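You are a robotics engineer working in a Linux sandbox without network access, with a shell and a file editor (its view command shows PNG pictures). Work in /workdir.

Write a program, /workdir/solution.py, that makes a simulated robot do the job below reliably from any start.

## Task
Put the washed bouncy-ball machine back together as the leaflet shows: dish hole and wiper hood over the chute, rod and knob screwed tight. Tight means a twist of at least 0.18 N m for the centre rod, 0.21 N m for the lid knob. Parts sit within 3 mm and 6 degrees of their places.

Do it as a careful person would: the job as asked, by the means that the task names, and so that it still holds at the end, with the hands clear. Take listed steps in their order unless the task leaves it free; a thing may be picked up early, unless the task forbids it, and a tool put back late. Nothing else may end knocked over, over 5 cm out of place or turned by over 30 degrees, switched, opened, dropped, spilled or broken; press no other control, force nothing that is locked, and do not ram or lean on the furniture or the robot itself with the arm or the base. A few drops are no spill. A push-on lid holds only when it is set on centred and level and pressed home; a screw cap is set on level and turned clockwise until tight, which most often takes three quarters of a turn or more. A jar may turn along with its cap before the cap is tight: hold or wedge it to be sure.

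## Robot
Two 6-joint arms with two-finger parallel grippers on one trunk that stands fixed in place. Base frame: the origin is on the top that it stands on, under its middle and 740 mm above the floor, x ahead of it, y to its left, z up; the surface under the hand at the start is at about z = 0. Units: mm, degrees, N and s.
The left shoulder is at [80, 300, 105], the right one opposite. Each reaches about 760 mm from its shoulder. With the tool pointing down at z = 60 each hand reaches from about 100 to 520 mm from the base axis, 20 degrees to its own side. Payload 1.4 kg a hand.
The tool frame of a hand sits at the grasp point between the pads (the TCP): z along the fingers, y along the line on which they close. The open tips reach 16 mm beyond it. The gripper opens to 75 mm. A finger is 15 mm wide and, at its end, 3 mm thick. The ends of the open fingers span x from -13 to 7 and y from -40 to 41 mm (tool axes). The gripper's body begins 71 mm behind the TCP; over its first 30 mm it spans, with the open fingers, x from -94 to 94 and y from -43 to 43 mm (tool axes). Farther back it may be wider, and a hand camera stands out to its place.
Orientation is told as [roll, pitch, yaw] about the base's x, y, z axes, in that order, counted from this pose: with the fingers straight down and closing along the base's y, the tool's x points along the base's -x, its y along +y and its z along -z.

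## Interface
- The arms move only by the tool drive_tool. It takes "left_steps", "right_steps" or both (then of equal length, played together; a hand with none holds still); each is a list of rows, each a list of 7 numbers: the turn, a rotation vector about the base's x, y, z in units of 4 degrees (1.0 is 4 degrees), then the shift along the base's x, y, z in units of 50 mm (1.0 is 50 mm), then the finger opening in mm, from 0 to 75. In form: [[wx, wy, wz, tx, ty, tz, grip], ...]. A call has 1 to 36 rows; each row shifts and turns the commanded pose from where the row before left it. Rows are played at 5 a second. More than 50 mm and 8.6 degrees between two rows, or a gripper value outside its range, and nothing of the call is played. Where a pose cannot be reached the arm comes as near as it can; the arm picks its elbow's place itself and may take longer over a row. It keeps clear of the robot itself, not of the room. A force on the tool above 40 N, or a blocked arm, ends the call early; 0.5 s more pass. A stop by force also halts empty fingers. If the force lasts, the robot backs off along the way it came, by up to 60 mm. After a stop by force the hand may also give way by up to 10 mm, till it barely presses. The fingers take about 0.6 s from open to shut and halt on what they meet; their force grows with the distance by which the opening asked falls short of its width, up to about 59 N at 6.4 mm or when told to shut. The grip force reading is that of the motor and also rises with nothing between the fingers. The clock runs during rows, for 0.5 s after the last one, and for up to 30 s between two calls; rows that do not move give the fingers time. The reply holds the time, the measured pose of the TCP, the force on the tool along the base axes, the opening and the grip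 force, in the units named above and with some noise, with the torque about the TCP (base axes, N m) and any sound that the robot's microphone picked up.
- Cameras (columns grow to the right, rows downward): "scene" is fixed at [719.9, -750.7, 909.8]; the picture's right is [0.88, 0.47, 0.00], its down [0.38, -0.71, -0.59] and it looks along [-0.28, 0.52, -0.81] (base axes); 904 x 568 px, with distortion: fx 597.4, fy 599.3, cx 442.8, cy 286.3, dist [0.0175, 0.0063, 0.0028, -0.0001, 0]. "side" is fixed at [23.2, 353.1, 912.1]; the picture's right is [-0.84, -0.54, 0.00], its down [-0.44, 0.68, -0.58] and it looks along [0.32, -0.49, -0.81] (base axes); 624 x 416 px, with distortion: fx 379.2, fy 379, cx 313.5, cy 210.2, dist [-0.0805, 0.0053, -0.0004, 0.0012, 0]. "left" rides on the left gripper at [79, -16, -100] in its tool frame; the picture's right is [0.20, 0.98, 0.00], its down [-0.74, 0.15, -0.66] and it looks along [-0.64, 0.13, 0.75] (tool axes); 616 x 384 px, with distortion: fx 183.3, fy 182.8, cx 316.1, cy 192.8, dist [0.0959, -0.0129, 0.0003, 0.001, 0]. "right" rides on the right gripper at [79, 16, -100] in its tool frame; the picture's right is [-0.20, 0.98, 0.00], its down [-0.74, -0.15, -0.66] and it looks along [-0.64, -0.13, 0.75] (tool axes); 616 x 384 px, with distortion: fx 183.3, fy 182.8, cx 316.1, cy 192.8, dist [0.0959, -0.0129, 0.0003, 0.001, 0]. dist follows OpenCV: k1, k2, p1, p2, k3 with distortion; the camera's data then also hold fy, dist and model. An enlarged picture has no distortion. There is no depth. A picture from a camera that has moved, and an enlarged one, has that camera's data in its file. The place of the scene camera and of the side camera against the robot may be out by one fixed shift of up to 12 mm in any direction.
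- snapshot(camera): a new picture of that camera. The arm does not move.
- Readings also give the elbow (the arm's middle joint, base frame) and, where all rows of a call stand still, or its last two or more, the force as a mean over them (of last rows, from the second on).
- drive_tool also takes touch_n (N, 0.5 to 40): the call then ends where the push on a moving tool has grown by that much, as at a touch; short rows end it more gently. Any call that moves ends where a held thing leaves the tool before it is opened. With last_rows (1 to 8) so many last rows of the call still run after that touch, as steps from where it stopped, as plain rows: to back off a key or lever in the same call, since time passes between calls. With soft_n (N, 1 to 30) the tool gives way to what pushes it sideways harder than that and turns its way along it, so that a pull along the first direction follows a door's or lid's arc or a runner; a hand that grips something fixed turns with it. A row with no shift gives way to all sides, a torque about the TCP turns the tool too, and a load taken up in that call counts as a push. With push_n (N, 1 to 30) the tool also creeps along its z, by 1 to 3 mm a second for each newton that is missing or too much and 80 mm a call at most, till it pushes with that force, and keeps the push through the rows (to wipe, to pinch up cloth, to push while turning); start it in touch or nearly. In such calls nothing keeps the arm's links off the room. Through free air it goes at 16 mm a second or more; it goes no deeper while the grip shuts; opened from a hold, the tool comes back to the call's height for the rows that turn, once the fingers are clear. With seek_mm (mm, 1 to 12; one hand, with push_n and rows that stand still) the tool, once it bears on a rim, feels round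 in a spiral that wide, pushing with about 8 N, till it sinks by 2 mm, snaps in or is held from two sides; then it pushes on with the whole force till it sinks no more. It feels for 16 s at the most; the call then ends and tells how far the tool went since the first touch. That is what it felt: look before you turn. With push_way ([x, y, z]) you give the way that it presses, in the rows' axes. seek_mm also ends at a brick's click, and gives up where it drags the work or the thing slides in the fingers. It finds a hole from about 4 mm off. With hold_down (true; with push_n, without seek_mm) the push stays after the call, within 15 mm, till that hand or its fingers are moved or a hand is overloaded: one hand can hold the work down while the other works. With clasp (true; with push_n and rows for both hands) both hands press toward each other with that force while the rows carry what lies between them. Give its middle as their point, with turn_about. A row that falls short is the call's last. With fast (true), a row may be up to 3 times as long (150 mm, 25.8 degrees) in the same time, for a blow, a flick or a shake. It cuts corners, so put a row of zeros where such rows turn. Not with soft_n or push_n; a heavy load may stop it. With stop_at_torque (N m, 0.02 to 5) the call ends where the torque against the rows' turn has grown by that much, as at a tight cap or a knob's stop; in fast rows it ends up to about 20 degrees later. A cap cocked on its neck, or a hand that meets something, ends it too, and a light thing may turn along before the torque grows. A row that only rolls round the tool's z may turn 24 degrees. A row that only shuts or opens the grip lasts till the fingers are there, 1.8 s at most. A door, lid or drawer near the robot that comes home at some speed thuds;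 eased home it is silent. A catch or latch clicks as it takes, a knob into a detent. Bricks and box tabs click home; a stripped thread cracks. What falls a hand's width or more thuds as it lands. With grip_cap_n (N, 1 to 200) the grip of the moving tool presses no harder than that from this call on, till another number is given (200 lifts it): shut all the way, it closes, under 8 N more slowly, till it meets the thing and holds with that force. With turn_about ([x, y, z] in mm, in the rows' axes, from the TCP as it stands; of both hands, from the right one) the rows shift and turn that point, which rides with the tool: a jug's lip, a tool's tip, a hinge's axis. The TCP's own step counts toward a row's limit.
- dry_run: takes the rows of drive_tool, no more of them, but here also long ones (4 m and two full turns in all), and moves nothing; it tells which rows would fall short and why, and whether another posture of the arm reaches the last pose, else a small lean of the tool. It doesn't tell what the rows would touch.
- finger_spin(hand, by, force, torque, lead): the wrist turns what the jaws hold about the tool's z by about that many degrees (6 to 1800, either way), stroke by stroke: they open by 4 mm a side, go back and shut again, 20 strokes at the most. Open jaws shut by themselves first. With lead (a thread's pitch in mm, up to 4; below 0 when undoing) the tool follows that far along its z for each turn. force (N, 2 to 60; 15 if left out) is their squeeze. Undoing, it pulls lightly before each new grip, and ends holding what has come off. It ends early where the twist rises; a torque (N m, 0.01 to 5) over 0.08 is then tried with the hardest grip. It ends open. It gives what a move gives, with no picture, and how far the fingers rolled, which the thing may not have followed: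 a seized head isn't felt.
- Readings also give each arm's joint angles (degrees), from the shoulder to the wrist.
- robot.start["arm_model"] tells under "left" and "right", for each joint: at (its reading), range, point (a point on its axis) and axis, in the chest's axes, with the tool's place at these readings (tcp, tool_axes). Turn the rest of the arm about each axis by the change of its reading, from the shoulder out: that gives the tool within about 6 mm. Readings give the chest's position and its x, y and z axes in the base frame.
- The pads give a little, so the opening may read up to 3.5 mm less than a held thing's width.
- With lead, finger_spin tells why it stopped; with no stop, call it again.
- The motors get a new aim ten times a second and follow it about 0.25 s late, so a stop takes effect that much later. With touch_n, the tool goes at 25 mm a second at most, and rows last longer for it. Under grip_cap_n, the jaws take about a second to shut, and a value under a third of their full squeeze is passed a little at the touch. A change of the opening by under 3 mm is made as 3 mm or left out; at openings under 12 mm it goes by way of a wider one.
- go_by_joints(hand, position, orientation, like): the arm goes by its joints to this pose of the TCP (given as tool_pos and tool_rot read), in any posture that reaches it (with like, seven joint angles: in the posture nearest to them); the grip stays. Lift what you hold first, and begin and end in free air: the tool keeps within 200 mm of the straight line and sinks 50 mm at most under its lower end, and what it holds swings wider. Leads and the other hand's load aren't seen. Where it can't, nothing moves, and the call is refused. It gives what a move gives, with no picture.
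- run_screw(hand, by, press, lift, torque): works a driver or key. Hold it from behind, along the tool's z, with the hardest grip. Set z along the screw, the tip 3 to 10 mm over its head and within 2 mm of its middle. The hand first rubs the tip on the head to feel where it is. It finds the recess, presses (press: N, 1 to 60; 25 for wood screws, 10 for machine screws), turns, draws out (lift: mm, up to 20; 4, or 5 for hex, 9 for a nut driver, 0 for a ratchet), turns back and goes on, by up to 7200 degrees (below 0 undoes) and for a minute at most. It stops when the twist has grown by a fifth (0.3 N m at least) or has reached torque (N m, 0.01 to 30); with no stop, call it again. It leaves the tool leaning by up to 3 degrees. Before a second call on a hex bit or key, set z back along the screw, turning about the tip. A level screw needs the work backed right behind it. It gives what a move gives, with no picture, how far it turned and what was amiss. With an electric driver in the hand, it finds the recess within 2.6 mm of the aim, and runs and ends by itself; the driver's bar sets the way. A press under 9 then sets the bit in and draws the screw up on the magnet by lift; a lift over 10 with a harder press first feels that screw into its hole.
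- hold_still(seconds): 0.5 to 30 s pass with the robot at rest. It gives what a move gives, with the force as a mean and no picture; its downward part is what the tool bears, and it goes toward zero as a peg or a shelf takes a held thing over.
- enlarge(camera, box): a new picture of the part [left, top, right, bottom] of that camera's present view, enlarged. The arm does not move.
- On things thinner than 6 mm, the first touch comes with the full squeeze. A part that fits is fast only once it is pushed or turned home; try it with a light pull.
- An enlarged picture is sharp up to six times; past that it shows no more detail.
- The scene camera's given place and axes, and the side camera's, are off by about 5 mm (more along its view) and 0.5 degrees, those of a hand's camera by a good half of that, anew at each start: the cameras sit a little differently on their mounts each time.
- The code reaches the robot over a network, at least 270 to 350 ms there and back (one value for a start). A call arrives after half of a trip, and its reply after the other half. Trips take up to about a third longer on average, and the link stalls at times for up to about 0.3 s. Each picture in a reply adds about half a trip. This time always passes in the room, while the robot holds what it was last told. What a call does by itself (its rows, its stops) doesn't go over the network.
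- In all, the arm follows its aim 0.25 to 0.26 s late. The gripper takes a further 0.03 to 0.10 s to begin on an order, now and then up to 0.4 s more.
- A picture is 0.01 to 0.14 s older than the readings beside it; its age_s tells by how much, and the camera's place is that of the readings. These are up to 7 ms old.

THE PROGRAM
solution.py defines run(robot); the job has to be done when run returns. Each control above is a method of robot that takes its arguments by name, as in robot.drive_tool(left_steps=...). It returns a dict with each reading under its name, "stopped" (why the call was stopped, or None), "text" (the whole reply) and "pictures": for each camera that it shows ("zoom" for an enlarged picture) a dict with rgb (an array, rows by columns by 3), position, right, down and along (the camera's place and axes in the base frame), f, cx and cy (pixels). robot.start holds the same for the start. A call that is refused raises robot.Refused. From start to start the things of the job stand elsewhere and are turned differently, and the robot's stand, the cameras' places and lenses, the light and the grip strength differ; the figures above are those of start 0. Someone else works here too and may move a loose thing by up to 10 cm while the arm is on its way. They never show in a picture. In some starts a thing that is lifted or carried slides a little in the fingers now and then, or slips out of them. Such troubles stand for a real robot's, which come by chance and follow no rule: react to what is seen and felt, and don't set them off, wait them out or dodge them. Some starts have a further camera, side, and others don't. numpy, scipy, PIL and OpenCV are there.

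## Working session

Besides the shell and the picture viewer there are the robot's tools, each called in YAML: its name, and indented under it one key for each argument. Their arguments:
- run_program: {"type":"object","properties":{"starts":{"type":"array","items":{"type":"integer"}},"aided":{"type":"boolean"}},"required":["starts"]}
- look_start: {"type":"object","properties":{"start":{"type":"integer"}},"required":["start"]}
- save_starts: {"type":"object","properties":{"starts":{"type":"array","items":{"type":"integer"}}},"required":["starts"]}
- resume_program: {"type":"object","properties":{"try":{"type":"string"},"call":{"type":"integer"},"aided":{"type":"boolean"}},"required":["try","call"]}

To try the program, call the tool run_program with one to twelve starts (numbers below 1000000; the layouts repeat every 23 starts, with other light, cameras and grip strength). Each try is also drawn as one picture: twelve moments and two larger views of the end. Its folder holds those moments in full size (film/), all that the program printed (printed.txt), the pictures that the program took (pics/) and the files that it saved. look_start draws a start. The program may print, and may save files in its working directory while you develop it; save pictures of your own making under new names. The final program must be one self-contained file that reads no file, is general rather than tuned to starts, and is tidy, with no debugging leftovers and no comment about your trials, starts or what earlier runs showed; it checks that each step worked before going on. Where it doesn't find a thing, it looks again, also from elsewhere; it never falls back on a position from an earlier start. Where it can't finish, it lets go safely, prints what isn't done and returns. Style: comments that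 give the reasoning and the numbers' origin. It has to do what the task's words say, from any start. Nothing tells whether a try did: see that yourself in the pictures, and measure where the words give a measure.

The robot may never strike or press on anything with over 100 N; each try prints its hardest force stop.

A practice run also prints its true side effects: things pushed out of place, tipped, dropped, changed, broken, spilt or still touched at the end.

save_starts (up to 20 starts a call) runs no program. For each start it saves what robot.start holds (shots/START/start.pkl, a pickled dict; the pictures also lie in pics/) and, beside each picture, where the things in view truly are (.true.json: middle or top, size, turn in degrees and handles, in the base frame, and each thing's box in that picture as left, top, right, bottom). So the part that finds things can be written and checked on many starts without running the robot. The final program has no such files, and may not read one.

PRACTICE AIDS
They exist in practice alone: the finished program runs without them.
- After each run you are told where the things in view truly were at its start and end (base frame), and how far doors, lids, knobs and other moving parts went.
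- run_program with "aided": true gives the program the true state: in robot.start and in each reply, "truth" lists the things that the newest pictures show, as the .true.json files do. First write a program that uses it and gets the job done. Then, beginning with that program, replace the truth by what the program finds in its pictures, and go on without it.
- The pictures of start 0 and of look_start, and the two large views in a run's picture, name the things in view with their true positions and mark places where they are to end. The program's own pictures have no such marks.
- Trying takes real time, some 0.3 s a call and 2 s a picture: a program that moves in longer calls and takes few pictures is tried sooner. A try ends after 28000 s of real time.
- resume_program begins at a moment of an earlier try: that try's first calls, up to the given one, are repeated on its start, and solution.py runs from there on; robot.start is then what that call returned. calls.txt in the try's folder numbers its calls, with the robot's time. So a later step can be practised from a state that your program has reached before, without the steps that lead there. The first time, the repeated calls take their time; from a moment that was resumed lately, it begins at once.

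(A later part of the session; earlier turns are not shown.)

```bash
cd /workdir; wc -l src/*
```

```text
    84 src/a_geo.py
    97 src/b_kin.py
   136 src/c_shape.py
   105 src/d_parts.py
   100 src/e_view.py
   245 src/f_fit.py
   192 src/g_room.py
   159 src/h_plan.py
   163 src/i_rig.py
   207 src/j_room.py
   368 src/jj_find.py
   574 src/k_job.py
  2430 total
```

```bash
cd /workdir; cat src/k_job.py | sed -n 1,420p
```

```text
# ---------------------------------------------------------------- the job

DETOUR = 4  # setting a part down on the way counts as much as a few awkward grasps
HOP = 7  # mm; a short step sticks in the joints' friction, but a hop and a slow descent don't
EASY = 22  # what all the carries cost at the least


class Stuck(Trouble):
    """There is no way to do a step from where things stand."""


class Job(Finder):
    def __init__(self, robot):
        super().__init__(robot)
        self.shunned = {}  # extra cost of grasps that have failed
        self.tight = []  # the screws that are done
        self.turned = {name: 0.0 for name, part in PARTS.items() if part.tight}  # degrees by which the hand has turned each screw
        self.rehearsed = None  # where the foot stood when it was last found good enough
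        self.doubted = set()  # the parts that have been sought afresh for want of a grasp

    # ---- planning

    def stand(self, part, T, things, **way):
        space = functools.lru_cache(None)(lambda side, opening: Space(self.belief.linkage(side), things, opening))
        return Stand(part, T, {side: self.belief.linkage(side) for side in SIDES}, space, **way)

    def seat_stand(self, part, foot, things):
        return self.stand(part, foot @ part.seat, things, lift=part.over, sweep=FIRST_TURN if part.tight else 0, opening="loose")

    def lift_for(self, part):
        """How far a part has to go straight up from where it is to come free."""
        at = self.belief.pose(part.name, "foot")[:3, 3] - part.seat[:3, 3]
        top = part.over - at[2] if norm(at[:2]) < 40 else LIFT - apply(self.belief.pose(part.name), part.shape.corners)[:, 2].min()
        return max(top, 5.0)

    def grasp_costs(self, part):
        return {side: np.array([g.cost + self.shunned.get((part.name, side, i), 0) for i, g in enumerate(part.grasps)])
                for side in SIDES}

    def take_off(self, part, things):
        """Where a part stands (None if it is in the hand), and what each grasp has cost once it is lifted."""
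        own = self.grasp_costs(part)
        if self.held:
            return None, {side: np.where((np.arange(len(own[side])) == self.held.g) & self.holds(side), own[side], np.inf)
                          for side in SIDES}
        here = self.stand(part, self.belief.pose(part.name), things, lift=self.lift_for(part))
        return here, {side: own[side] + cost for side, cost in here.costs().items()}

    def plan(self, part):
        """The next carry: to the seat, or first to a spot on the table from where that is easier."""
        things = self.things([part.name])
        here, before = self.take_off(part, things)
        seat = self.seat_stand(part, self.belief.pose("foot"), things)
        best, end = seat.choose(before), seat
        limit = best[0] - DETOUR if best else np.inf
        if limit > 0:
            own, ways = self.grasp_costs(part), []
            after = {side: own[side] + cost for side, cost in seat.costs().items()}
            for cost, T in self.free_spots(part, things):
                spot = self.stand(part, T, things)
                bound = sum(min((c[side] + spot.least(side)).min() for side in SIDES) for c in (before, after))
                ways.append((cost + bound, cost, spot))
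            for bound, cost, spot in sorted(ways, key=first)[:120]:
                if bound >= limit - 0.3:
                    break
                there = spot.choose(before, limit - cost)
                onward = there and spot.choose(after, limit - cost - there[0])
                if onward:
                    limit = cost + there[0] + onward[0]
                    best, end = (limit + DETOUR, *there[1:]), spot
        if best is None:
            raise Stuck("no grasp reaches both the %s and its seat" % part.name)
        return Leg(part, *best, here and here.place(*best[1:]), end.place(*best[1:]), None if end is seat else end.T)

    def done(self, part):
        return part.name in (self.tight if part.tight else self.machine)

    def to_come(self):
        return [part for part in PARTS.values() if part.name not in self.machine]

    def twin(self):
        """A copy with empty hands, on which things can be thought elsewhere."""
        twin = copy.copy(self)
        twin.belief, twin.machine, twin.held = self.belief.copy(), list(self.machine), None
        return twin

    def rehearse(self, foot, limit=np.inf):
        """What the carries to come would cost with the foot at that pose, played through on a copy up to a limit."""
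        twin, total = self.twin(), 0.0
        twin.belief.value["foot"] = foot
        for part in self.to_come():
            try:
                total += 0 if lies(twin.belief.pose(part.name)) else twin.plan(part).cost
            except Stuck:
                total += 100
            if total > limit:
                break
            twin.belief.add(part.name, raised(part.seat, -part.thread), np.eye(6), "foot")
            twin.machine.append(part.name)
        return total

    def plan_foot(self):
        """A carry of the foot to where its seats are much easier to reach, or None."""
        part, limit = PARTS["foot"], self.rehearse(self.belief.pose("foot")) - 3 * DETOUR
        if limit < EASY:
            return None
        things, ways, best = self.things(self.machine), [], None
        here, before = self.take_off(part, self.things(["foot"]))
        for cost, T in self.free_spots(part, things):
            spot = self.stand(part, T, things)
            there = spot.choose(before)
            if there:
                cost += there[0] + norm(T[:3, 3] - here.T[:3, 3]) / 100
                # The seats beside the post and the highest one are the hard ones.
                for hard in (PARTS["globe"], PARTS["chute"], PARTS["mechanism"]):
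                    way = self.seat_stand(hard, T, {**things, "foot": (part.shape, T, 0)}).choose(self.grasp_costs(hard))
                    cost += way[0] if way else 30
                ways.append((cost, Leg(part, *there, here.place(*there[1:]), spot.place(*there[1:]), T)))
        level = lambda leg: Space(self.belief.linkage(leg.side), things, leg.grasp.width,
                                  load=(part.shape, inv(leg.grasp.T))).level_way(here.T, leg.spot) is not None
        for leg in itertools.islice(filter(level, (leg for _, leg in sorted(ways, key=first))), 6):
            cost = leg.cost + self.rehearse(leg.spot, limit - leg.cost)
            if cost < limit:
                limit, best = cost, leg
        return best

    def plan_screw(self, part):
        """The grip for turning a screw, and the longest stroke that it allows. On a thin shaft the pads would slip."""
        thick = np.array([g.width > 20 for g in part.grasps])
        own = {side: np.where(thick, cost, np.inf) for side, cost in self.grasp_costs(part).items()}
        T, ways = raised(self.belief.pose("foot") @ part.seat, -part.thread), []
        for sweep in (120, 90, 65, 45, 30):
            stand = self.stand(part, T, self.things([part.name]), lift=part.thread + HOP, sweep=sweep)
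            best = stand.choose(own)
            if best:
                ways.append((best[0] + 200 / sweep, Leg(part, *best, stand.place(*best[1:]), sweep=sweep)))
        if not ways:
            raise Stuck("no grip can turn the " + part.name)
        return min(ways, key=first)[1]

    def plan_spot(self, part, stance, onward=None, zones={}):
        """The easiest carry to a free spot in that stance, where one of the onward grasps must be possible; or None."""
        things, best = self.things(self.group(part.name)), None
        here, before = self.take_off(part, things)
        for cost, T in self.free_spots(part, {**things, **zones}, stance):
            spot, cost = self.stand(part, T, things), cost + norm((T - self.belief.pose(part.name))[:2, 3]) / 200
            there = spot.choose(before, best.cost - cost if best else np.inf)
            cost += (spot.choose(onward) or [np.inf])[0] if there and onward else 0
            if there and cost + there[0] < (best.cost if best else np.inf):
                best = Leg(part, cost + there[0], *there[1:], here and here.place(*there[1:]), spot.place(*there[1:]), T)
        return best

    def plan_aside(self):
        """The easiest way to set down what is in the hand."""
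        for stance in stances(self.held.name):
            leg = self.plan_spot(self.held.part, stance)
            if leg:
                return leg
        raise Stuck("no room to set down the " + self.held.name)

    def plan_raising(self, part):
        """A part that has fallen over is stood up; where no hand can tilt it so, it is first laid another way round."""
        T = self.belief.pose(part.name)
        steep = np.array([0 if 20 <= g.lean <= 60 else np.inf for g in part.grasps])
        stance = max(stances(part.name)[1:], key=lambda S: S[2, :3] @ T[2, :3])
        onward = {side: own + steep for side, own in self.grasp_costs(part).items()}
        leg = self.plan_spot(part, np.eye(4)) or self.plan_spot(part, stance, onward)
        if leg is None:
            raise Stuck("no grasp can stand the %s up" % part.name)
        return leg

    def plan_step(self, part):
        if part.name in self.machine:
            return self.plan_screw(part)
        return self.plan_raising(part) if not self.held and lies(self.belief.pose(part.name)) else self.plan(part)

    def plan_clearing(self, part):
        """A carry that takes a neighbour out of the way of a part or of its seat, or None."""
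        ends, twin = [middle_of(n, self.belief.pose(n)) for n in (part.name, "foot")], self.twin()
        apart = lambda other: min(norm(middle_of(other.name, self.belief.pose(other.name)) - X) for X in ends)
        for other in sorted(set(self.to_come()) - {part}, key=apart):
            twin.forget(other.name)
            with contextlib.suppress(Stuck):
                twin.plan_step(part)
                for radius in (220, 160, 100):  # a leaning hand with its wrist needs up to 220 mm
                    leg = self.plan_spot(other, np.eye(4), zones={i: (pillar(radius, 10), pose(p=X), 0) for i, X in enumerate(ends)})
                    if leg:
                        return leg
        return None

    def next_leg(self):
        """What to do next, in the leaflet's order; None when all is done."""
        part = next((part for part in PARTS.values() if not self.done(part)), None)
        if self.held and self.held.part is not part:
            return self.plan_aside()
        foot = self.belief.pose("foot")
        # With the body on it, the machine is too heavy for a hand.
        if not self.held and "body" not in self.machine and (self.rehearsed is None or norm(twist_to(self.rehearsed, foot)) > 20):
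            leg = self.plan_foot()
            if leg:
                return leg
            self.rehearsed = foot
        try:
            return part and self.plan_step(part)
        except Stuck:
            leg = self.plan_aside() if self.held else self.plan_clearing(part)
            if leg:
                return leg
            if part.name in self.machine or part.name in self.doubted:
                raise
        # It may only seem to stand so badly.
        self.doubted.add(part.name)
        self.forget(part.name)
        self.find(None, part.name)
        return self.next_leg()

    def free_spots(self, part, things, stance=np.eye(4)):
        """(cost, pose) of places to set a part down: between where things stood, so surely on the table."""
        grid = np.stack(np.meshgrid(np.arange(-12, 700, 12), np.arange(-588, 589, 12), [10.0]), -1)
        room = 80 - self.table.distance(grid)
        for shape, T, pad in {**FIXTURES, **things}.values():
            room = np.minimum(room, Hull(apply(T, shape.corners) * [1, 1, 100] - 100 * UP).distance(grid) - pad)
        corners = apply(stance, part.shape.corners)
        rim = corners[ConvexHull(corners[:, :2]).vertices]
        rim = np.vstack([rim + t * (np.roll(rim, 1, 0) - rim) for t in np.arange(0, 1, 4 / max(len(rim) * 0.5, 16))])
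        within_reach = (np.abs(grid - [340, 0, 0]) < [222, 450, 20]).all(-1)
        X, spots = grid[within_reach & (self.table.distance(grid) < 0) & (room > -corners[:, :2].min(0).max())] * [1, 1, 0], []
        for yaw in range(0, whole_turn(part.name, stance), 30) if len(X) else ():
            under = (X[:, None] + np.vstack([[0, 0, 0], apply(flat(0, 0, 0, yaw), rim)]) - grid[0, 0, 0])[..., :2] / 12
            gap = cv2.remap(np.float32(room[..., 0]), np.float32(under), None, cv2.INTER_LINEAR).min(1)
            while gap.max() > 8:
                i = gap.argmax()
                spots.append((max(0, 30 - gap[i]) / 15, flat(*X[i], yaw) @ stance))
                gap[np.linalg.norm(X - X[i], axis=1) < 60] = 0
        return spots

    # ---- picking up and setting down

    def line_up(self, side, goal, look, within, slack=2):
        """Looks and corrects till the tool is at goal(), within that many mm and degrees, and slack more in height."""
        for attempt in range(6):
            look()
            miss = twist_to(self.belief.pose(side), goal())
            if max(norm(miss[:3]), norm(miss[3:5]), abs(miss[5]) - slack) < within + 0.35 * attempt:
                return
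            if attempt and norm(miss[3:]) > 12:  # the hand is blocked, or it is pushing the thing ahead
                break
            self.glide(side, raised(goal(), HOP), goal(), pace=4)
        raise Trouble("the %s hand can't be lined up" % side)

    def pick(self, leg):
        part, name, side, grasp = leg.part, leg.name, leg.side, leg.grasp

        def tool(share):
            T = self.belief.pose(name) @ leg.take
            return raised(T @ grasp.off(share), share * headroom(T, T @ grasp.T))

        def look():
            view = self.photo(side, self.around([name], side))
            if self.see(view, [name])[name] is False or self.misjudged(view, name):
                raise Trouble("the %s doesn't stand as it seemed to" % name)

        self.grip[side] = grasp.wide
        self.approach(side, lambda: tool(1), name)
        self.line_up(side, lambda: tool(1), look, 2.0)
        self.glide(side, tool(0), pace=5)
        self.line_up(side, lambda: tool(0), look, 1.6)
        self.set_grip(side, 0)
        if not grasp.width - 4.5 < self.width(side) < grasp.width + 2.5:
            self.set_grip(side, grasp.wide)
            raise Trouble("missed the " + name)
        self.held, way, lift = leg, [self.belief.pose(side)], self.lift_for(part)
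        self.belief.add(name, inv(grasp.T), np.diag(np.square([1.5, 2.5, 2.5, 1.5, 0.6, 1.5])), side)
        # A part that was pushed right up to one of the robot's pillars is drawn clear of it first.
        for _, T, _ in FIXTURES.values():
            X = (apply(self.belief.pose(name), part.shape.pts) - T[:3, 3]) * [1, 1, 0]
            short = PILLAR + 6 - np.linalg.norm(X, axis=1).min()
            if short > 0:
                way.append(shifted(way[0], short * unit(X.mean(0)) + 3 * UP))
        self.glide(side, *way, raised(way[-1], lift))
        self.look(side, [name])

    def let_go(self, opening):
        """Hands the part's weight over to what it stands on, so that the hand doesn't spring up, and opens."""
        side, self.held = self.held.side, None
        self.glide(side, self.belief.pose(side), free=False)
        self.set_grip(side, opening)

    def withdraw(self, leg):
        self.glide(leg.side, self.belief.pose(leg.side) @ inv(leg.grasp.T) @ leg.grasp.off(1), pace=6)

    def put_down(self, leg):
        name, side = leg.name, leg.side
        tool = lambda h: raised(leg.spot, h) @ leg.put @ inv(self.belief.value[name])
        # The foot is so heavy that it would swing in the fingers if it were tilted on the way.
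        level = self.space(side, self.width(side)).level_way(self.belief.pose(name), leg.spot) if name == "foot" else None
        if level is None:
            self.approach(side, lambda: tool(LIFT), None)
        elif self.move(side, [level]):
            raise Trouble("the %s hand was stopped with the foot" % side)
        self.look(side, [name])
        self.glide(side, tool(LIFT), tool(14))
        self.lower(leg, tool, 14, -12)
        T = twisted(leg.spot @ leg.put, twist_to(leg.spot @ leg.put, self.belief.pose(name)) * [0, 0, 1, 1, 1, 0])
        self.let_go(leg.grasp.wide)
        self.belief.add(name, T, spread(0.03, 3, 5, 0.1) + ROCKING * lies(T))
        self.withdraw(leg)
        self.look(side, self.group(name))

    # ---- putting in

    def height(self, leg, tool):
        """How far the held part is above where tool(0) would put it."""
        part = self.belief.value[leg.name]
        return ((self.belief.pose(leg.side) - tool(0)) @ part)[2, 3]

    def lower(self, leg, tool, start, end):
        """Goes down in short steps, since a soft wrist slides off what it is pressed on. Tells if it got there."""
        for h in np.linspace(start, end, int(np.ceil((start - end) / 4.5)) + 1)[1:]:
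            self.move(leg.side, [self.joints(leg.side, np.array([tool(h + 2), tool(h)]))], free=False)
            if self.height(leg, tool) > h + 5:
                return False
        return True

    def sway(self, leg, T, radius, sink):
        """Circles round the tool pose T, pressing straight down just so hard that a free part would sink that far."""
        side, part = leg.side, self.belief.value[leg.name]
        q = self.joints(side, T)
        soft = ((self.aim_for(side, q) - self.aim_for(side, q, 1.0)) @ part)[2, 3]
        t = np.arange(1, 25) / 24
        size, a = np.sin(np.pi * t), 6 * np.pi * t
        way = [twisted(T, s * np.array([0, 0, 1.5 * np.sin(0.6 * b), radius * np.cos(b), radius * np.sin(b), 0]), (T @ part)[:3, 3])
               for s, b in zip(size, a)]
        self.move(side, [[q, q], self.joints(side, np.array(way))], free=False, press=min(sink / soft, leg.part.weight + 4))

    def watch(self, leg, h, slip):
        """A look at the held part and the machine, either of which may have slipped by about that much."""
        belief, name = self.belief, leg.name
        belief.blur(name, spread(slip, slip, 0.7 * slip, 0.7 * slip))
        belief.blur("foot", spread(0.05, slip, slip, 0.05))
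        seat = belief.pose("foot") @ leg.part.seat
        X = np.vstack([self.around([name], leg.side), apply(seat, leg.part.shape.corners),
                       *(seat[:3, 3] + d for d in np.vstack([np.eye(3), -np.eye(3)]) * 45)])
        view = self.photo(leg.side, X)
        there = self.see(view, [name] + self.machine)
        if there["foot"] is False or there[name] is False:
            raise Trouble("lost sight of the " + (name if there["foot"] else "machine"))
        if slip >= 1 and name in ("dish", "wheel"):
            self.check_roll(view, name, [name])

    def insert(self, leg):
        part, name, side = leg.part, leg.name, leg.side
        aside = np.zeros(3)
        seat = lambda h: self.belief.pose("foot") @ shifted(part.seat, aside + UP * h) @ leg.put
        tool = lambda h: seat(h) @ inv(self.belief.value[name])
        self.approach(side, lambda: tool(part.over), "foot")
        self.watch(leg, part.over, 1.0)
        self.glide(side, tool(part.over))
        # The look may be a millimetre out each time, so further attempts aim a little to each side.
        for aside[:2] in (0, 0), (0, 0), (1.3, 0), (0, 1.3), (-1.3, 0), (0, -1.3):
            h = part.gates[0] + 5
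            self.glide(side, tool(h + HOP), tool(h), pace=6)
            self.line_up(side, lambda: tool(h), lambda: self.watch(leg, h, 0.3), 0.7)
            for goal in [gate + 5 for gate in part.gates[1:]] + [-3]:
                while not self.lower(leg, tool, h, goal) and self.height(leg, tool) > 2:
                    h = self.height(leg, tool)
                    self.sway(leg, tool(h), 4.5, 7)
                    if self.height(leg, tool) > h - 2:
                        break
                    h = self.height(leg, tool)
                h = self.height(leg, tool)
                if h > goal + 6:
                    break
                if goal < 0:
                    self.sway(leg, tool(max(h, 0)), 1.5, 14)
                self.watch(leg, h, 0.6)
            if self.seated(part):
                return
            self.glide(side, raised(self.belief.pose(side), 6), tool(part.gates[0] + 14), pace=5, free=False)
            self.watch(leg, h, 1.5)
        raise Trouble("the %s doesn't go in" % name)

    def swing(self, side, T, axis, start, end, **options):
        """Turns the tool pose T clockwise about an upright axis, from one angle to the other."""
        angles = start + (end - start) * ease(int(abs(end - start) / 4) + 3)
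        return self.move(side, [self.joints(side, np.array([twisted(T, np.r_[-a * UP, 0, 0, 0], axis) for a in angles]))],
                         free=False, **options)

    def release(self, leg):
        part, name, side = leg.part, leg.name, leg.side
        if part.tight:
            self.swing(side, self.belief.pose(side), self.belief.pose(name)[:3, 3], 0, FIRST_TURN, press=part.weight + 1)
            self.turned[name] = FIRST_TURN
        self.belief.attach(name, "foot")
        self.let_go(leg.grasp.loose)
        self.belief.blur(name, spread(1.2, 1.5, 0.8, 1))
        self.machine.append(name)
        self.withdraw(leg)
        self.rise(side, name)
        for camera in itertools.islice((camera for camera in self.vantages(side) if self.in_sight(camera, [name]) > 0.25), 3):
            view = self.photo(camera, self.around(self.machine, camera))
            if self.see(view, self.machine)[name]:
                if name == "wheel":
                    self.check_roll(view, name, self.machine)
                if self.seated(part):
                    return
        self.machine.remove(name)
        self.belief.attach(name, None)
        raise Trouble("the %s didn't stay in its place" % name)

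    def check_roll(self, view, name, names):
        """A round part may have rolled in the fingers unseen, which only its holes or corners tell."""
        fits = []
        for yaw in range(-45, 46, 15):
            guess = self.belief.copy()
            guess.value[name] = guess.value[name] @ flat(0, 0, 0, yaw)
            guess.blur(name, spread(0.1, 6, 0.1, 0.1))
            trial, scores, _ = self.judge(guess, view, names)
```

```bash
cd /workdir; cat src/k_job.py | sed -n 420,580p; cat src/j_room.py
```

```text
            trial, scores, _ = self.judge(guess, view, names)
            fits.append((scores.get(name, 0) + 0.04 * (yaw == 0), trial))
        belief = max(fits, key=first)[1]
        if abs(yaw_of(inv(self.belief.value[name]) @ belief.value[name])) > 2:
            self.belief = belief

    # ---- screwing

    def stroke(self, side, T, axis, sweep, step, idle=0.0):
        """Turns clockwise from T in steps. The twist (N m) after each, less what the joints' friction reads."""
        marks, width, twists = np.linspace(0, sweep, -(-sweep // step) + 1), self.width(side), []
        for start, end in zip(marks, marks[1:]):
            # From about 0.7 N m on, the whole machine would turn on the table.
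            stopped = self.swing(side, T, axis, start, end, stop_at_torque=0.6)
            if stopped:
                # After a stop the arm has let up, so the reading tells nothing.
                return twists + [0.6] * 4 * ("torque" in stopped)
            wrench = self.wrench(side)
            twists.append(wrench[2] + np.cross(T[:3, 3] - axis, wrench[3:])[2] / 1000 - idle)
            # Pads that slide round a tight screw walk off it by and by.
            if self.width(side) < width - 1.2 or sum(np.array(twists) > 0.1) >= 4:
                break
        return twists

    def swing_back(self, side, T, axis):
        """Takes the open hand back round the axis to T, by a hop, since it would sag on a level way."""
        angle = yaw_of(self.belief.pose(side) @ inv(T))
        way = [twisted(T, np.r_[UP * angle * (1 - t), UP * HOP * min(1, 3 * t)], axis) for t in ease(int(abs(angle) / 4) + 3)]
        down = [raised(T, HOP * (1 - t)) for t in ease(5)]
        if self.move(side, [self.joints(side, np.array(poses)) for poses in (way, down)]):
            raise Trouble("the %s hand was stopped beside the screw" % side)

    def tighten(self, leg):
        """Turns a screw down with the hardest grip, till it stands and the pads slide round it."""
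        part, name, side, grasp, sweep = leg.part, leg.name, leg.side, leg.grasp, leg.sweep
        left = lambda: max(self.belief.value[name][2, 3] - part.seat[2, 3] + part.thread, 0)
        axis = lambda: apply(self.belief.pose("foot"), [*self.belief.value[name][:2, 3], part.seat[2, 3] - part.thread + left()])
        upright = self.belief.pose("foot")[:3, :3]
        tool = lambda share=0: pose(upright, axis()) @ leg.take @ grasp.off(share)

        def look():
            # The screw goes down, and it shakes the parts under it in their play.
            self.belief.blur(name, spread(0.05, 0, 0.05, 0.4))
            for under in self.machine[-3:-1]:
                self.belief.blur(under, spread(0.15, 0.3, 0.25, 0.1))
            self.belief.blur("foot", spread(0.02, 0.5, 0.3, 0.02))
            if self.look(side, self.machine, axis() + 70 * np.vstack([np.eye(3), -np.eye(3)]))["foot"] is False:
                raise Trouble("lost sight of the machine")

        self.grip[side] = grasp.wide
        self.approach(side, lambda: tool(1), "foot")
        self.line_up(side, lambda: tool(1), look, 2.0)
        self.glide(side, tool(), pace=5)
        self.line_up(side, tool, look, 1.5, slack=0)
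        idle, twists = np.mean(self.stroke(side, tool(), axis(), sweep, 15) or 0), []
        if abs(idle) > 0.2:
            raise Trouble("the open %s hand can't turn freely round the %s" % (side, name))
        for _ in range(0, int(360 * (part.thread / PITCH + 5)), min(sweep, 60)):
            self.swing_back(side, tool(), axis())
            self.line_up(side, tool, look, 1.5, slack=0)
            self.set_grip(side, 0)
            if abs(self.width(side) - grasp.width) > 4:
                raise Trouble("missed the " + name)
            # In the thread's last turn the twist is read more often.
            last = self.turned[name] > 360 * (part.thread / PITCH - 1) or left() < 0.5
            twists += self.stroke(side, tool(), axis(), sweep, 15 if last else 60, idle)
            self.turned[name] += yaw_of(tool() @ inv(self.belief.pose(side)))
            self.set_grip(side, grasp.wide)
            # The readings scatter, and at rest they fall short of the twist in the move; a free run reads 0.04.
            recent = np.sort(twists[-16:])
            if (self.turned[name] > 360 * (part.thread / PITCH + 0.5) and len(recent) == 16
                    and recent[3] > 0.6 * part.tight and recent[-3] > part.tight):
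                print("The %s holds a twist of %.2f N m." % (name, recent[-3]))
                self.tight.append(name)
                self.swing_back(side, tool(), axis())
                return self.withdraw(leg)
        raise Trouble("the %s doesn't get tight" % name)

    # ---- the steps, and what to do after a mishap

    def back_out(self, leg):
        """Takes the hand, with its load if it still has one, away from what it was working on."""
        name, side = leg.name, leg.side
        if self.held and self.width(side) < max(0.7, leg.grasp.width - 5):
            self.held = None
            self.forget(name)
        if self.held:
            self.glide(side, raised(self.belief.pose(side), self.lift_for(leg.part)), pace=5, free=False)
        else:
            if self.grip[side] == 0:
                self.set_grip(side, leg.grasp.loose)
            if self.space(side, self.grip[side]).gap(self.belief.q[side]) < 15:
                self.withdraw(leg)

    def recover(self, leg):
        name, side = leg.name, leg.side
        self.shunned[name, side, leg.g] = self.shunned.get((name, side, leg.g), 0) + 2
        for step in (lambda: self.back_out(leg), lambda: self.rise(side)):
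            with contextlib.suppress(Trouble):
                step()
        if self.held:
            self.jolt(self.belief, name, 2)
            self.look(side, [name])
        elif name not in self.machine and not (name in self.belief.shapes and self.confirm(side, name)):
            self.find(side, name)
        if "foot" not in self.belief.shapes or self.belief.parent["foot"] is None and self.confirm(side, "foot") is False:
            self.find(side, "foot")

    def carry_out(self, leg):
        self.park(SIDES[leg.side == "left"])
        if leg.sweep:
            return self.tighten(leg)
        if not self.held:
            self.pick(leg)
        self.held = leg
        if leg.spot is not None:
            return self.put_down(leg)
        self.insert(leg)
        self.release(leg)

    def assemble(self):
        mishaps = dict.fromkeys(PARTS, 0)
        for leg in iter(self.next_leg, None):
            try:
                self.carry_out(leg)
                mishaps[leg.name] += 0.5  # so that setting down and picking up can't go on for ever
            except Moved:
                mishaps[leg.name] += 0.5
            except Trouble:
                mishaps[leg.name] += 1
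                self.recover(leg)
            if mishaps[leg.name] > 10:
                raise Trouble("the %s doesn't get to its place" % leg.name)

    def clear_off(self):
        """Sets down what is still in the hand, and takes both hands away."""
        for _ in range(3):
            with contextlib.suppress(Trouble):
                if self.held:
                    self.carry_out(self.plan_aside())
        for side in SIDES:
            with contextlib.suppress(Trouble):
                self.park(side)


def run(robot):
    job = Job(robot)
    try:
        job.survey()
        job.assemble()
    except Trouble as trouble:
        print("Stopped:", trouble)
    job.clear_off()
    undone = [part.name for part in PARTS.values() if not job.done(part)]
    print("Not done: " + ", ".join(undone) if undone else "The machine is together, with rod and knob tight.")


# ---------------------------------------------------------------- looking and moving about

SEEN, SURE = 0.43, 0.75  # share of edges found: chance gives up to about 0.4, a true fit 0.5 to 0.95
SHIFT = 100  # mm by which someone may move a thing


PARKED, PEERING = (-25, 68, 80), (-15, 82, 84)  # shoulder, elbow and wrist: out of the way, and looking at the table


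def folded(side, outward=55, roll=0, bends=PARKED):
    """An arm folded up high over its base, turned that far toward its own side."""
    sign = 1.0 if side == "left" else -1.0
    return np.array([sign * outward, *bends, 0, sign * roll])


class Scout(Rig):
    def __init__(self, robot):
        super().__init__(robot)
        self.machine = ["foot"]
        self.table = box(0, 800, -700, 700, -100, 100)  # till the things on it are known

    def group(self, name):
        """The things that move with this one."""
        return list(self.machine) if name in self.machine else [name]

    def envelope(self, name):
        """Corners of the hull round a thing and all that moves with it, in its own frame."""
        X = np.vstack([SHAPES[name].corners] + [apply(self.belief.value[n], SHAPES[n].corners) for n in self.group(name)[1:]])
        return X[ConvexHull(X).vertices]

    def loose(self):
        """What stands on the table; the foot stands for all that is on it."""
        return [n for n in self.belief.shapes if self.belief.parent[n] is None]

    def seated(self, part):
        """Is it within the task's 3 mm and 6 degrees? Sideways the look is rough, but a part can only
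        be down this far inside its guides, and they leave it less than 2 mm of play."""
        T = self.belief.pose(part.name, "foot")
        miss = (T - part.seat)[:3, 3]
        return (norm(miss[:2]) < 5 and abs(miss[2]) < 2.2 and tilt_of(T) < 3.5
                and (part.fold == ROUND or abs(wrap(yaw_of(T), 360 / part.fold)) < 4.5))

    def note_table(self):
        """Whatever lies between the things and the robot's bases is surely table."""
        X = np.vstack([apply(self.belief.pose(n), SHAPES[n].corners) for n in self.loose()] + list(BASE.values()))
        self.table = Hull([(x, y, z) for x, y, _ in X for z in (-100, 100)])

    def around(self, names, camera):
        """Points round these things, as far out as they may be off."""
        belief = self.belief
        doubt = max(np.sqrt(np.trace(belief.cov(n, camera + " eye")[3:, 3:])) for n in names)
        X = np.vstack([apply(belief.pose(n), belief.shapes[n].corners) for n in names])
        return np.vstack([X + d for d in np.vstack([np.eye(3), -np.eye(3)]) * (3 + 2 * doubt)])

    def judge(self, belief, view, names, wide=True):
        """The belief fitted to a picture, the share of each thing's edges that the picture bears out, and
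        a merit for choosing between two fits, in which a bold outline counts for more than a faint seam."""
        trial, sights = belief.fitted(view, names, wide)
        scores, merits = {}, {}
        for name in names:
            # The machine is judged as a whole, since most of its parts show little.
            mine = [s for s in sights if s.thing in (self.group(name) if name == "foot" else [name])]
            count = sum(len(s.pts) for s in mine)
            if count > 25:
                # Glass shows only some of its edges, by chance as well as in a true fit.
                scores[name] = sum(len(s.pts) * s.match for s in mine) / count * (1.4 if belief.shapes[name].clear else 1)
                merits[name] = scores[name] + sum(len(s.pts) * s.bold for s in mine) / count
        return trial, scores, merits

    def refit(self, view, names):
        """The wide search may be drawn to a shadow, so after a poor fit things are also fitted from where they are."""
        wide = self.judge(self.belief, view, names)
        if min(wide[1].values(), default=1) > SURE:
            return wide
        near = self.judge(self.belief, view, names, wide=False)
        return near if sum(near[2].get(n, 0) - merit for n, merit in wide[2].items()) > 0.05 else wide

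    def jolt(self, belief, name, size=1):
        """Allows for a slide between the pads, or for a nudge on the table."""
        side = belief.parent[name]
        R = axes_of(belief.pose(side))
        belief.blur(name, size ** 2 * (R @ np.diag(np.square([1, 5, 2, 7, 0.3, 7])) @ R.T if side else spread(0.03, 4, 4, 0.1)))

    def forget(self, name):
        self.belief.attach(name, None)
        self.belief.shapes.pop(name, None)

    def see(self, view, names, keep=True):
        """Fits things to a picture. Those that it doesn't bear out are left as they were.

        Tells for each whether it is there, or None where too little of it is in sight.
        """
        for name in set(names) - set(SIDES):
            self.belief.blur(name, spread(0.03, 0.08, 0.08, 0.03))
        trial, scores, merits = self.refit(view, names)
        parent = self.belief.parent
        weak = [n for n in scores if n in PARTS and (parent[n] in SIDES or parent[n] is None and scores[n] < SURE)]
        if weak and keep:
            shaken = self.belief.copy()
            for name in weak:
                self.jolt(shaken, name)
            _, second, better = self.judge(shaken, view, names)
            weak = [n for n in weak if second.get(n, 0) > SEEN and better[n] > merits[n] + 0.1]
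            for name in weak:
                self.jolt(self.belief, name)
            if weak:
                trial, scores, _ = self.judge(self.belief, view, names)
        there = {n: bool(scores[n] > SEEN) if n in scores else None for n in names}
        if keep:
            right = [n for n in names if there[n] and not (n in self.machine and there.get("foot") is False)]
            if right:
                self.belief = trial if False not in there.values() else self.refit(view, right)[0]
        return there

    def look(self, camera, names, X=None):
        return self.see(self.photo(camera, self.around(names, camera) if X is None else X), names)

    def cameras(self, side=None):
        """This hand's camera first, then the fixed ones; a parked hand looks away from the work."""
        cameras = [camera for camera in self.lenses if camera not in SIDES or not self.parked(camera)]
        return sorted(cameras, key=lambda camera: (camera != side, camera in SIDES))

    def in_sight(self, camera, names):
        """The share of these things that a camera could see now."""
        return self.belief.in_view(self.masked(View(camera + " eye", self.lenses[camera])), names)

    def space(self, side, opening, zones={}):
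        """The room for an arm and its load."""
        belief, mate = self.belief, SIDES[side == "left"]
        load = (self.held.part.shape, belief.value[self.held.name]) if self.holds(side) else None
        return Space(belief.linkage(side), {**self.things(), **zones}, opening, arm_balls(mate, self.frames(mate)), load)

    def things(self, without=()):
        belief = self.belief
        without = (*SIDES, *without, *(m for n in belief.shapes if belief.parent[n] in SIDES for m in self.group(n)))
        things = {n: (shape, belief.pose(n), 0 if n in self.machine else 2 if n in PARTS else 4)
                  for n, shape in belief.shapes.items() if n not in without}
        if "leaflet" in things:
            things["wall"] = (WALL, belief.pose("leaflet"), 0)
        return things

    def wary_space(self, side):
        """The room that is left wherever a part may have been moved to meanwhile."""
        zones = {}
        for name in set(self.loose()) & set(PARTS):
            T = flat(*self.belief.pose(name)[:2, 3])
            X = apply(inv(T) @ self.belief.pose(name), self.envelope(name))
            zones[name + " zone"] = (pillar(round(np.hypot(*X[:, :2].T).max() + SHIFT, -1), round(X[:, 2].max(), -1)), T, -10)
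        if not set(PARTS) <= set(self.belief.shapes):
            zones["unknown zone"] = (pillar(1000, SHAPES["foot"].high[2]), np.eye(4), 0)
        return self.space(side, self.grip[side] or self.width(side), zones)

    def travel(self, side, q, wary=False):
        if np.abs(q - self.belief.q[side]).max() < 1:
            return
        near = self.space(side, self.grip[side] or self.width(side))
        for space, keep in [(self.wary_space(side), 20)] * wary + [(near, 25), (near, 10)]:
            corners = space.route(self.belief.q[side], q, self.rng, keep)
            if corners is not None:
                stopped = self.follow(side, corners)
                if stopped:
                    raise Trouble("the %s arm was stopped on its way: %s" % (side, stopped))
                return
        raise Trouble("no free way for the %s arm" % side)

    def above(self, side, T, target=None):
        """Joint angles of a safe pose over T, if possible with the target well inside the hand's picture."""
        out = unit((T[:3, 3] - BASE[side]) * [1, 1, 0])
        # High up, the arm can only point outward.
        moves = np.array([(up, lean, back) for up in range(0, 320, 20) for lean in range(-40, 61, 10)
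                          for back in range(-80, 241, 40)], float)
        poses = np.array([twisted(T, np.r_[np.cross(out, UP) * lean, UP * up - out * back]) for up, lean, back in moves])
        cost = np.abs(moves) @ [1, 2, 1.2]
        if target is not None:
            eyes = poses @ self.belief.value[side + " eye"]
            x = np.einsum("nij,ni->nj", eyes[:, :3, :3], target - eyes[:, :3, 3])
            cost += 15 * np.maximum(0, np.degrees(np.arctan2(np.abs(x[:, :2]), x[:, 2:])) - [45, 32]).sum(1)
        q, room = self.belief.linkage(side).joints(poses[np.argsort(cost)])
        space, q = self.wary_space(side), q[room > 6]
        for i in range(0, len(q), 30):
            free = np.flatnonzero(space.gap(q[i:i + 30]) > 22)
            if len(free):
                return q[i + free[0]]
        return None

    def rise(self, side, name=None):
        q = self.above(side, self.belief.pose(side), name and self.belief.pose(name)[:3, 3])
        if q is not None:
            self.travel(side, q)

    def wake(self):
        """Nothing is known of the table yet, so the hands first go straight up, above all but the leaflet."""
        for side in SIDES:
            T = self.belief.pose(side)
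            out = unit((T[:3, 3] - BASE[side]) * [1, 1, 0])
            self.glide(side, twisted(T, np.r_[np.cross(out, UP) * 35, UP * (250 - T[2, 3])]), pace=15)
            self.follow(side, [self.belief.q[side], folded(side)])

    def parked(self, side):
        return np.abs(self.belief.q[side] - folded(side)).max() < 5

    def park(self, side):
        if not self.parked(side):
            self.rise(side)
            self.travel(side, folded(side), wary=True)
```

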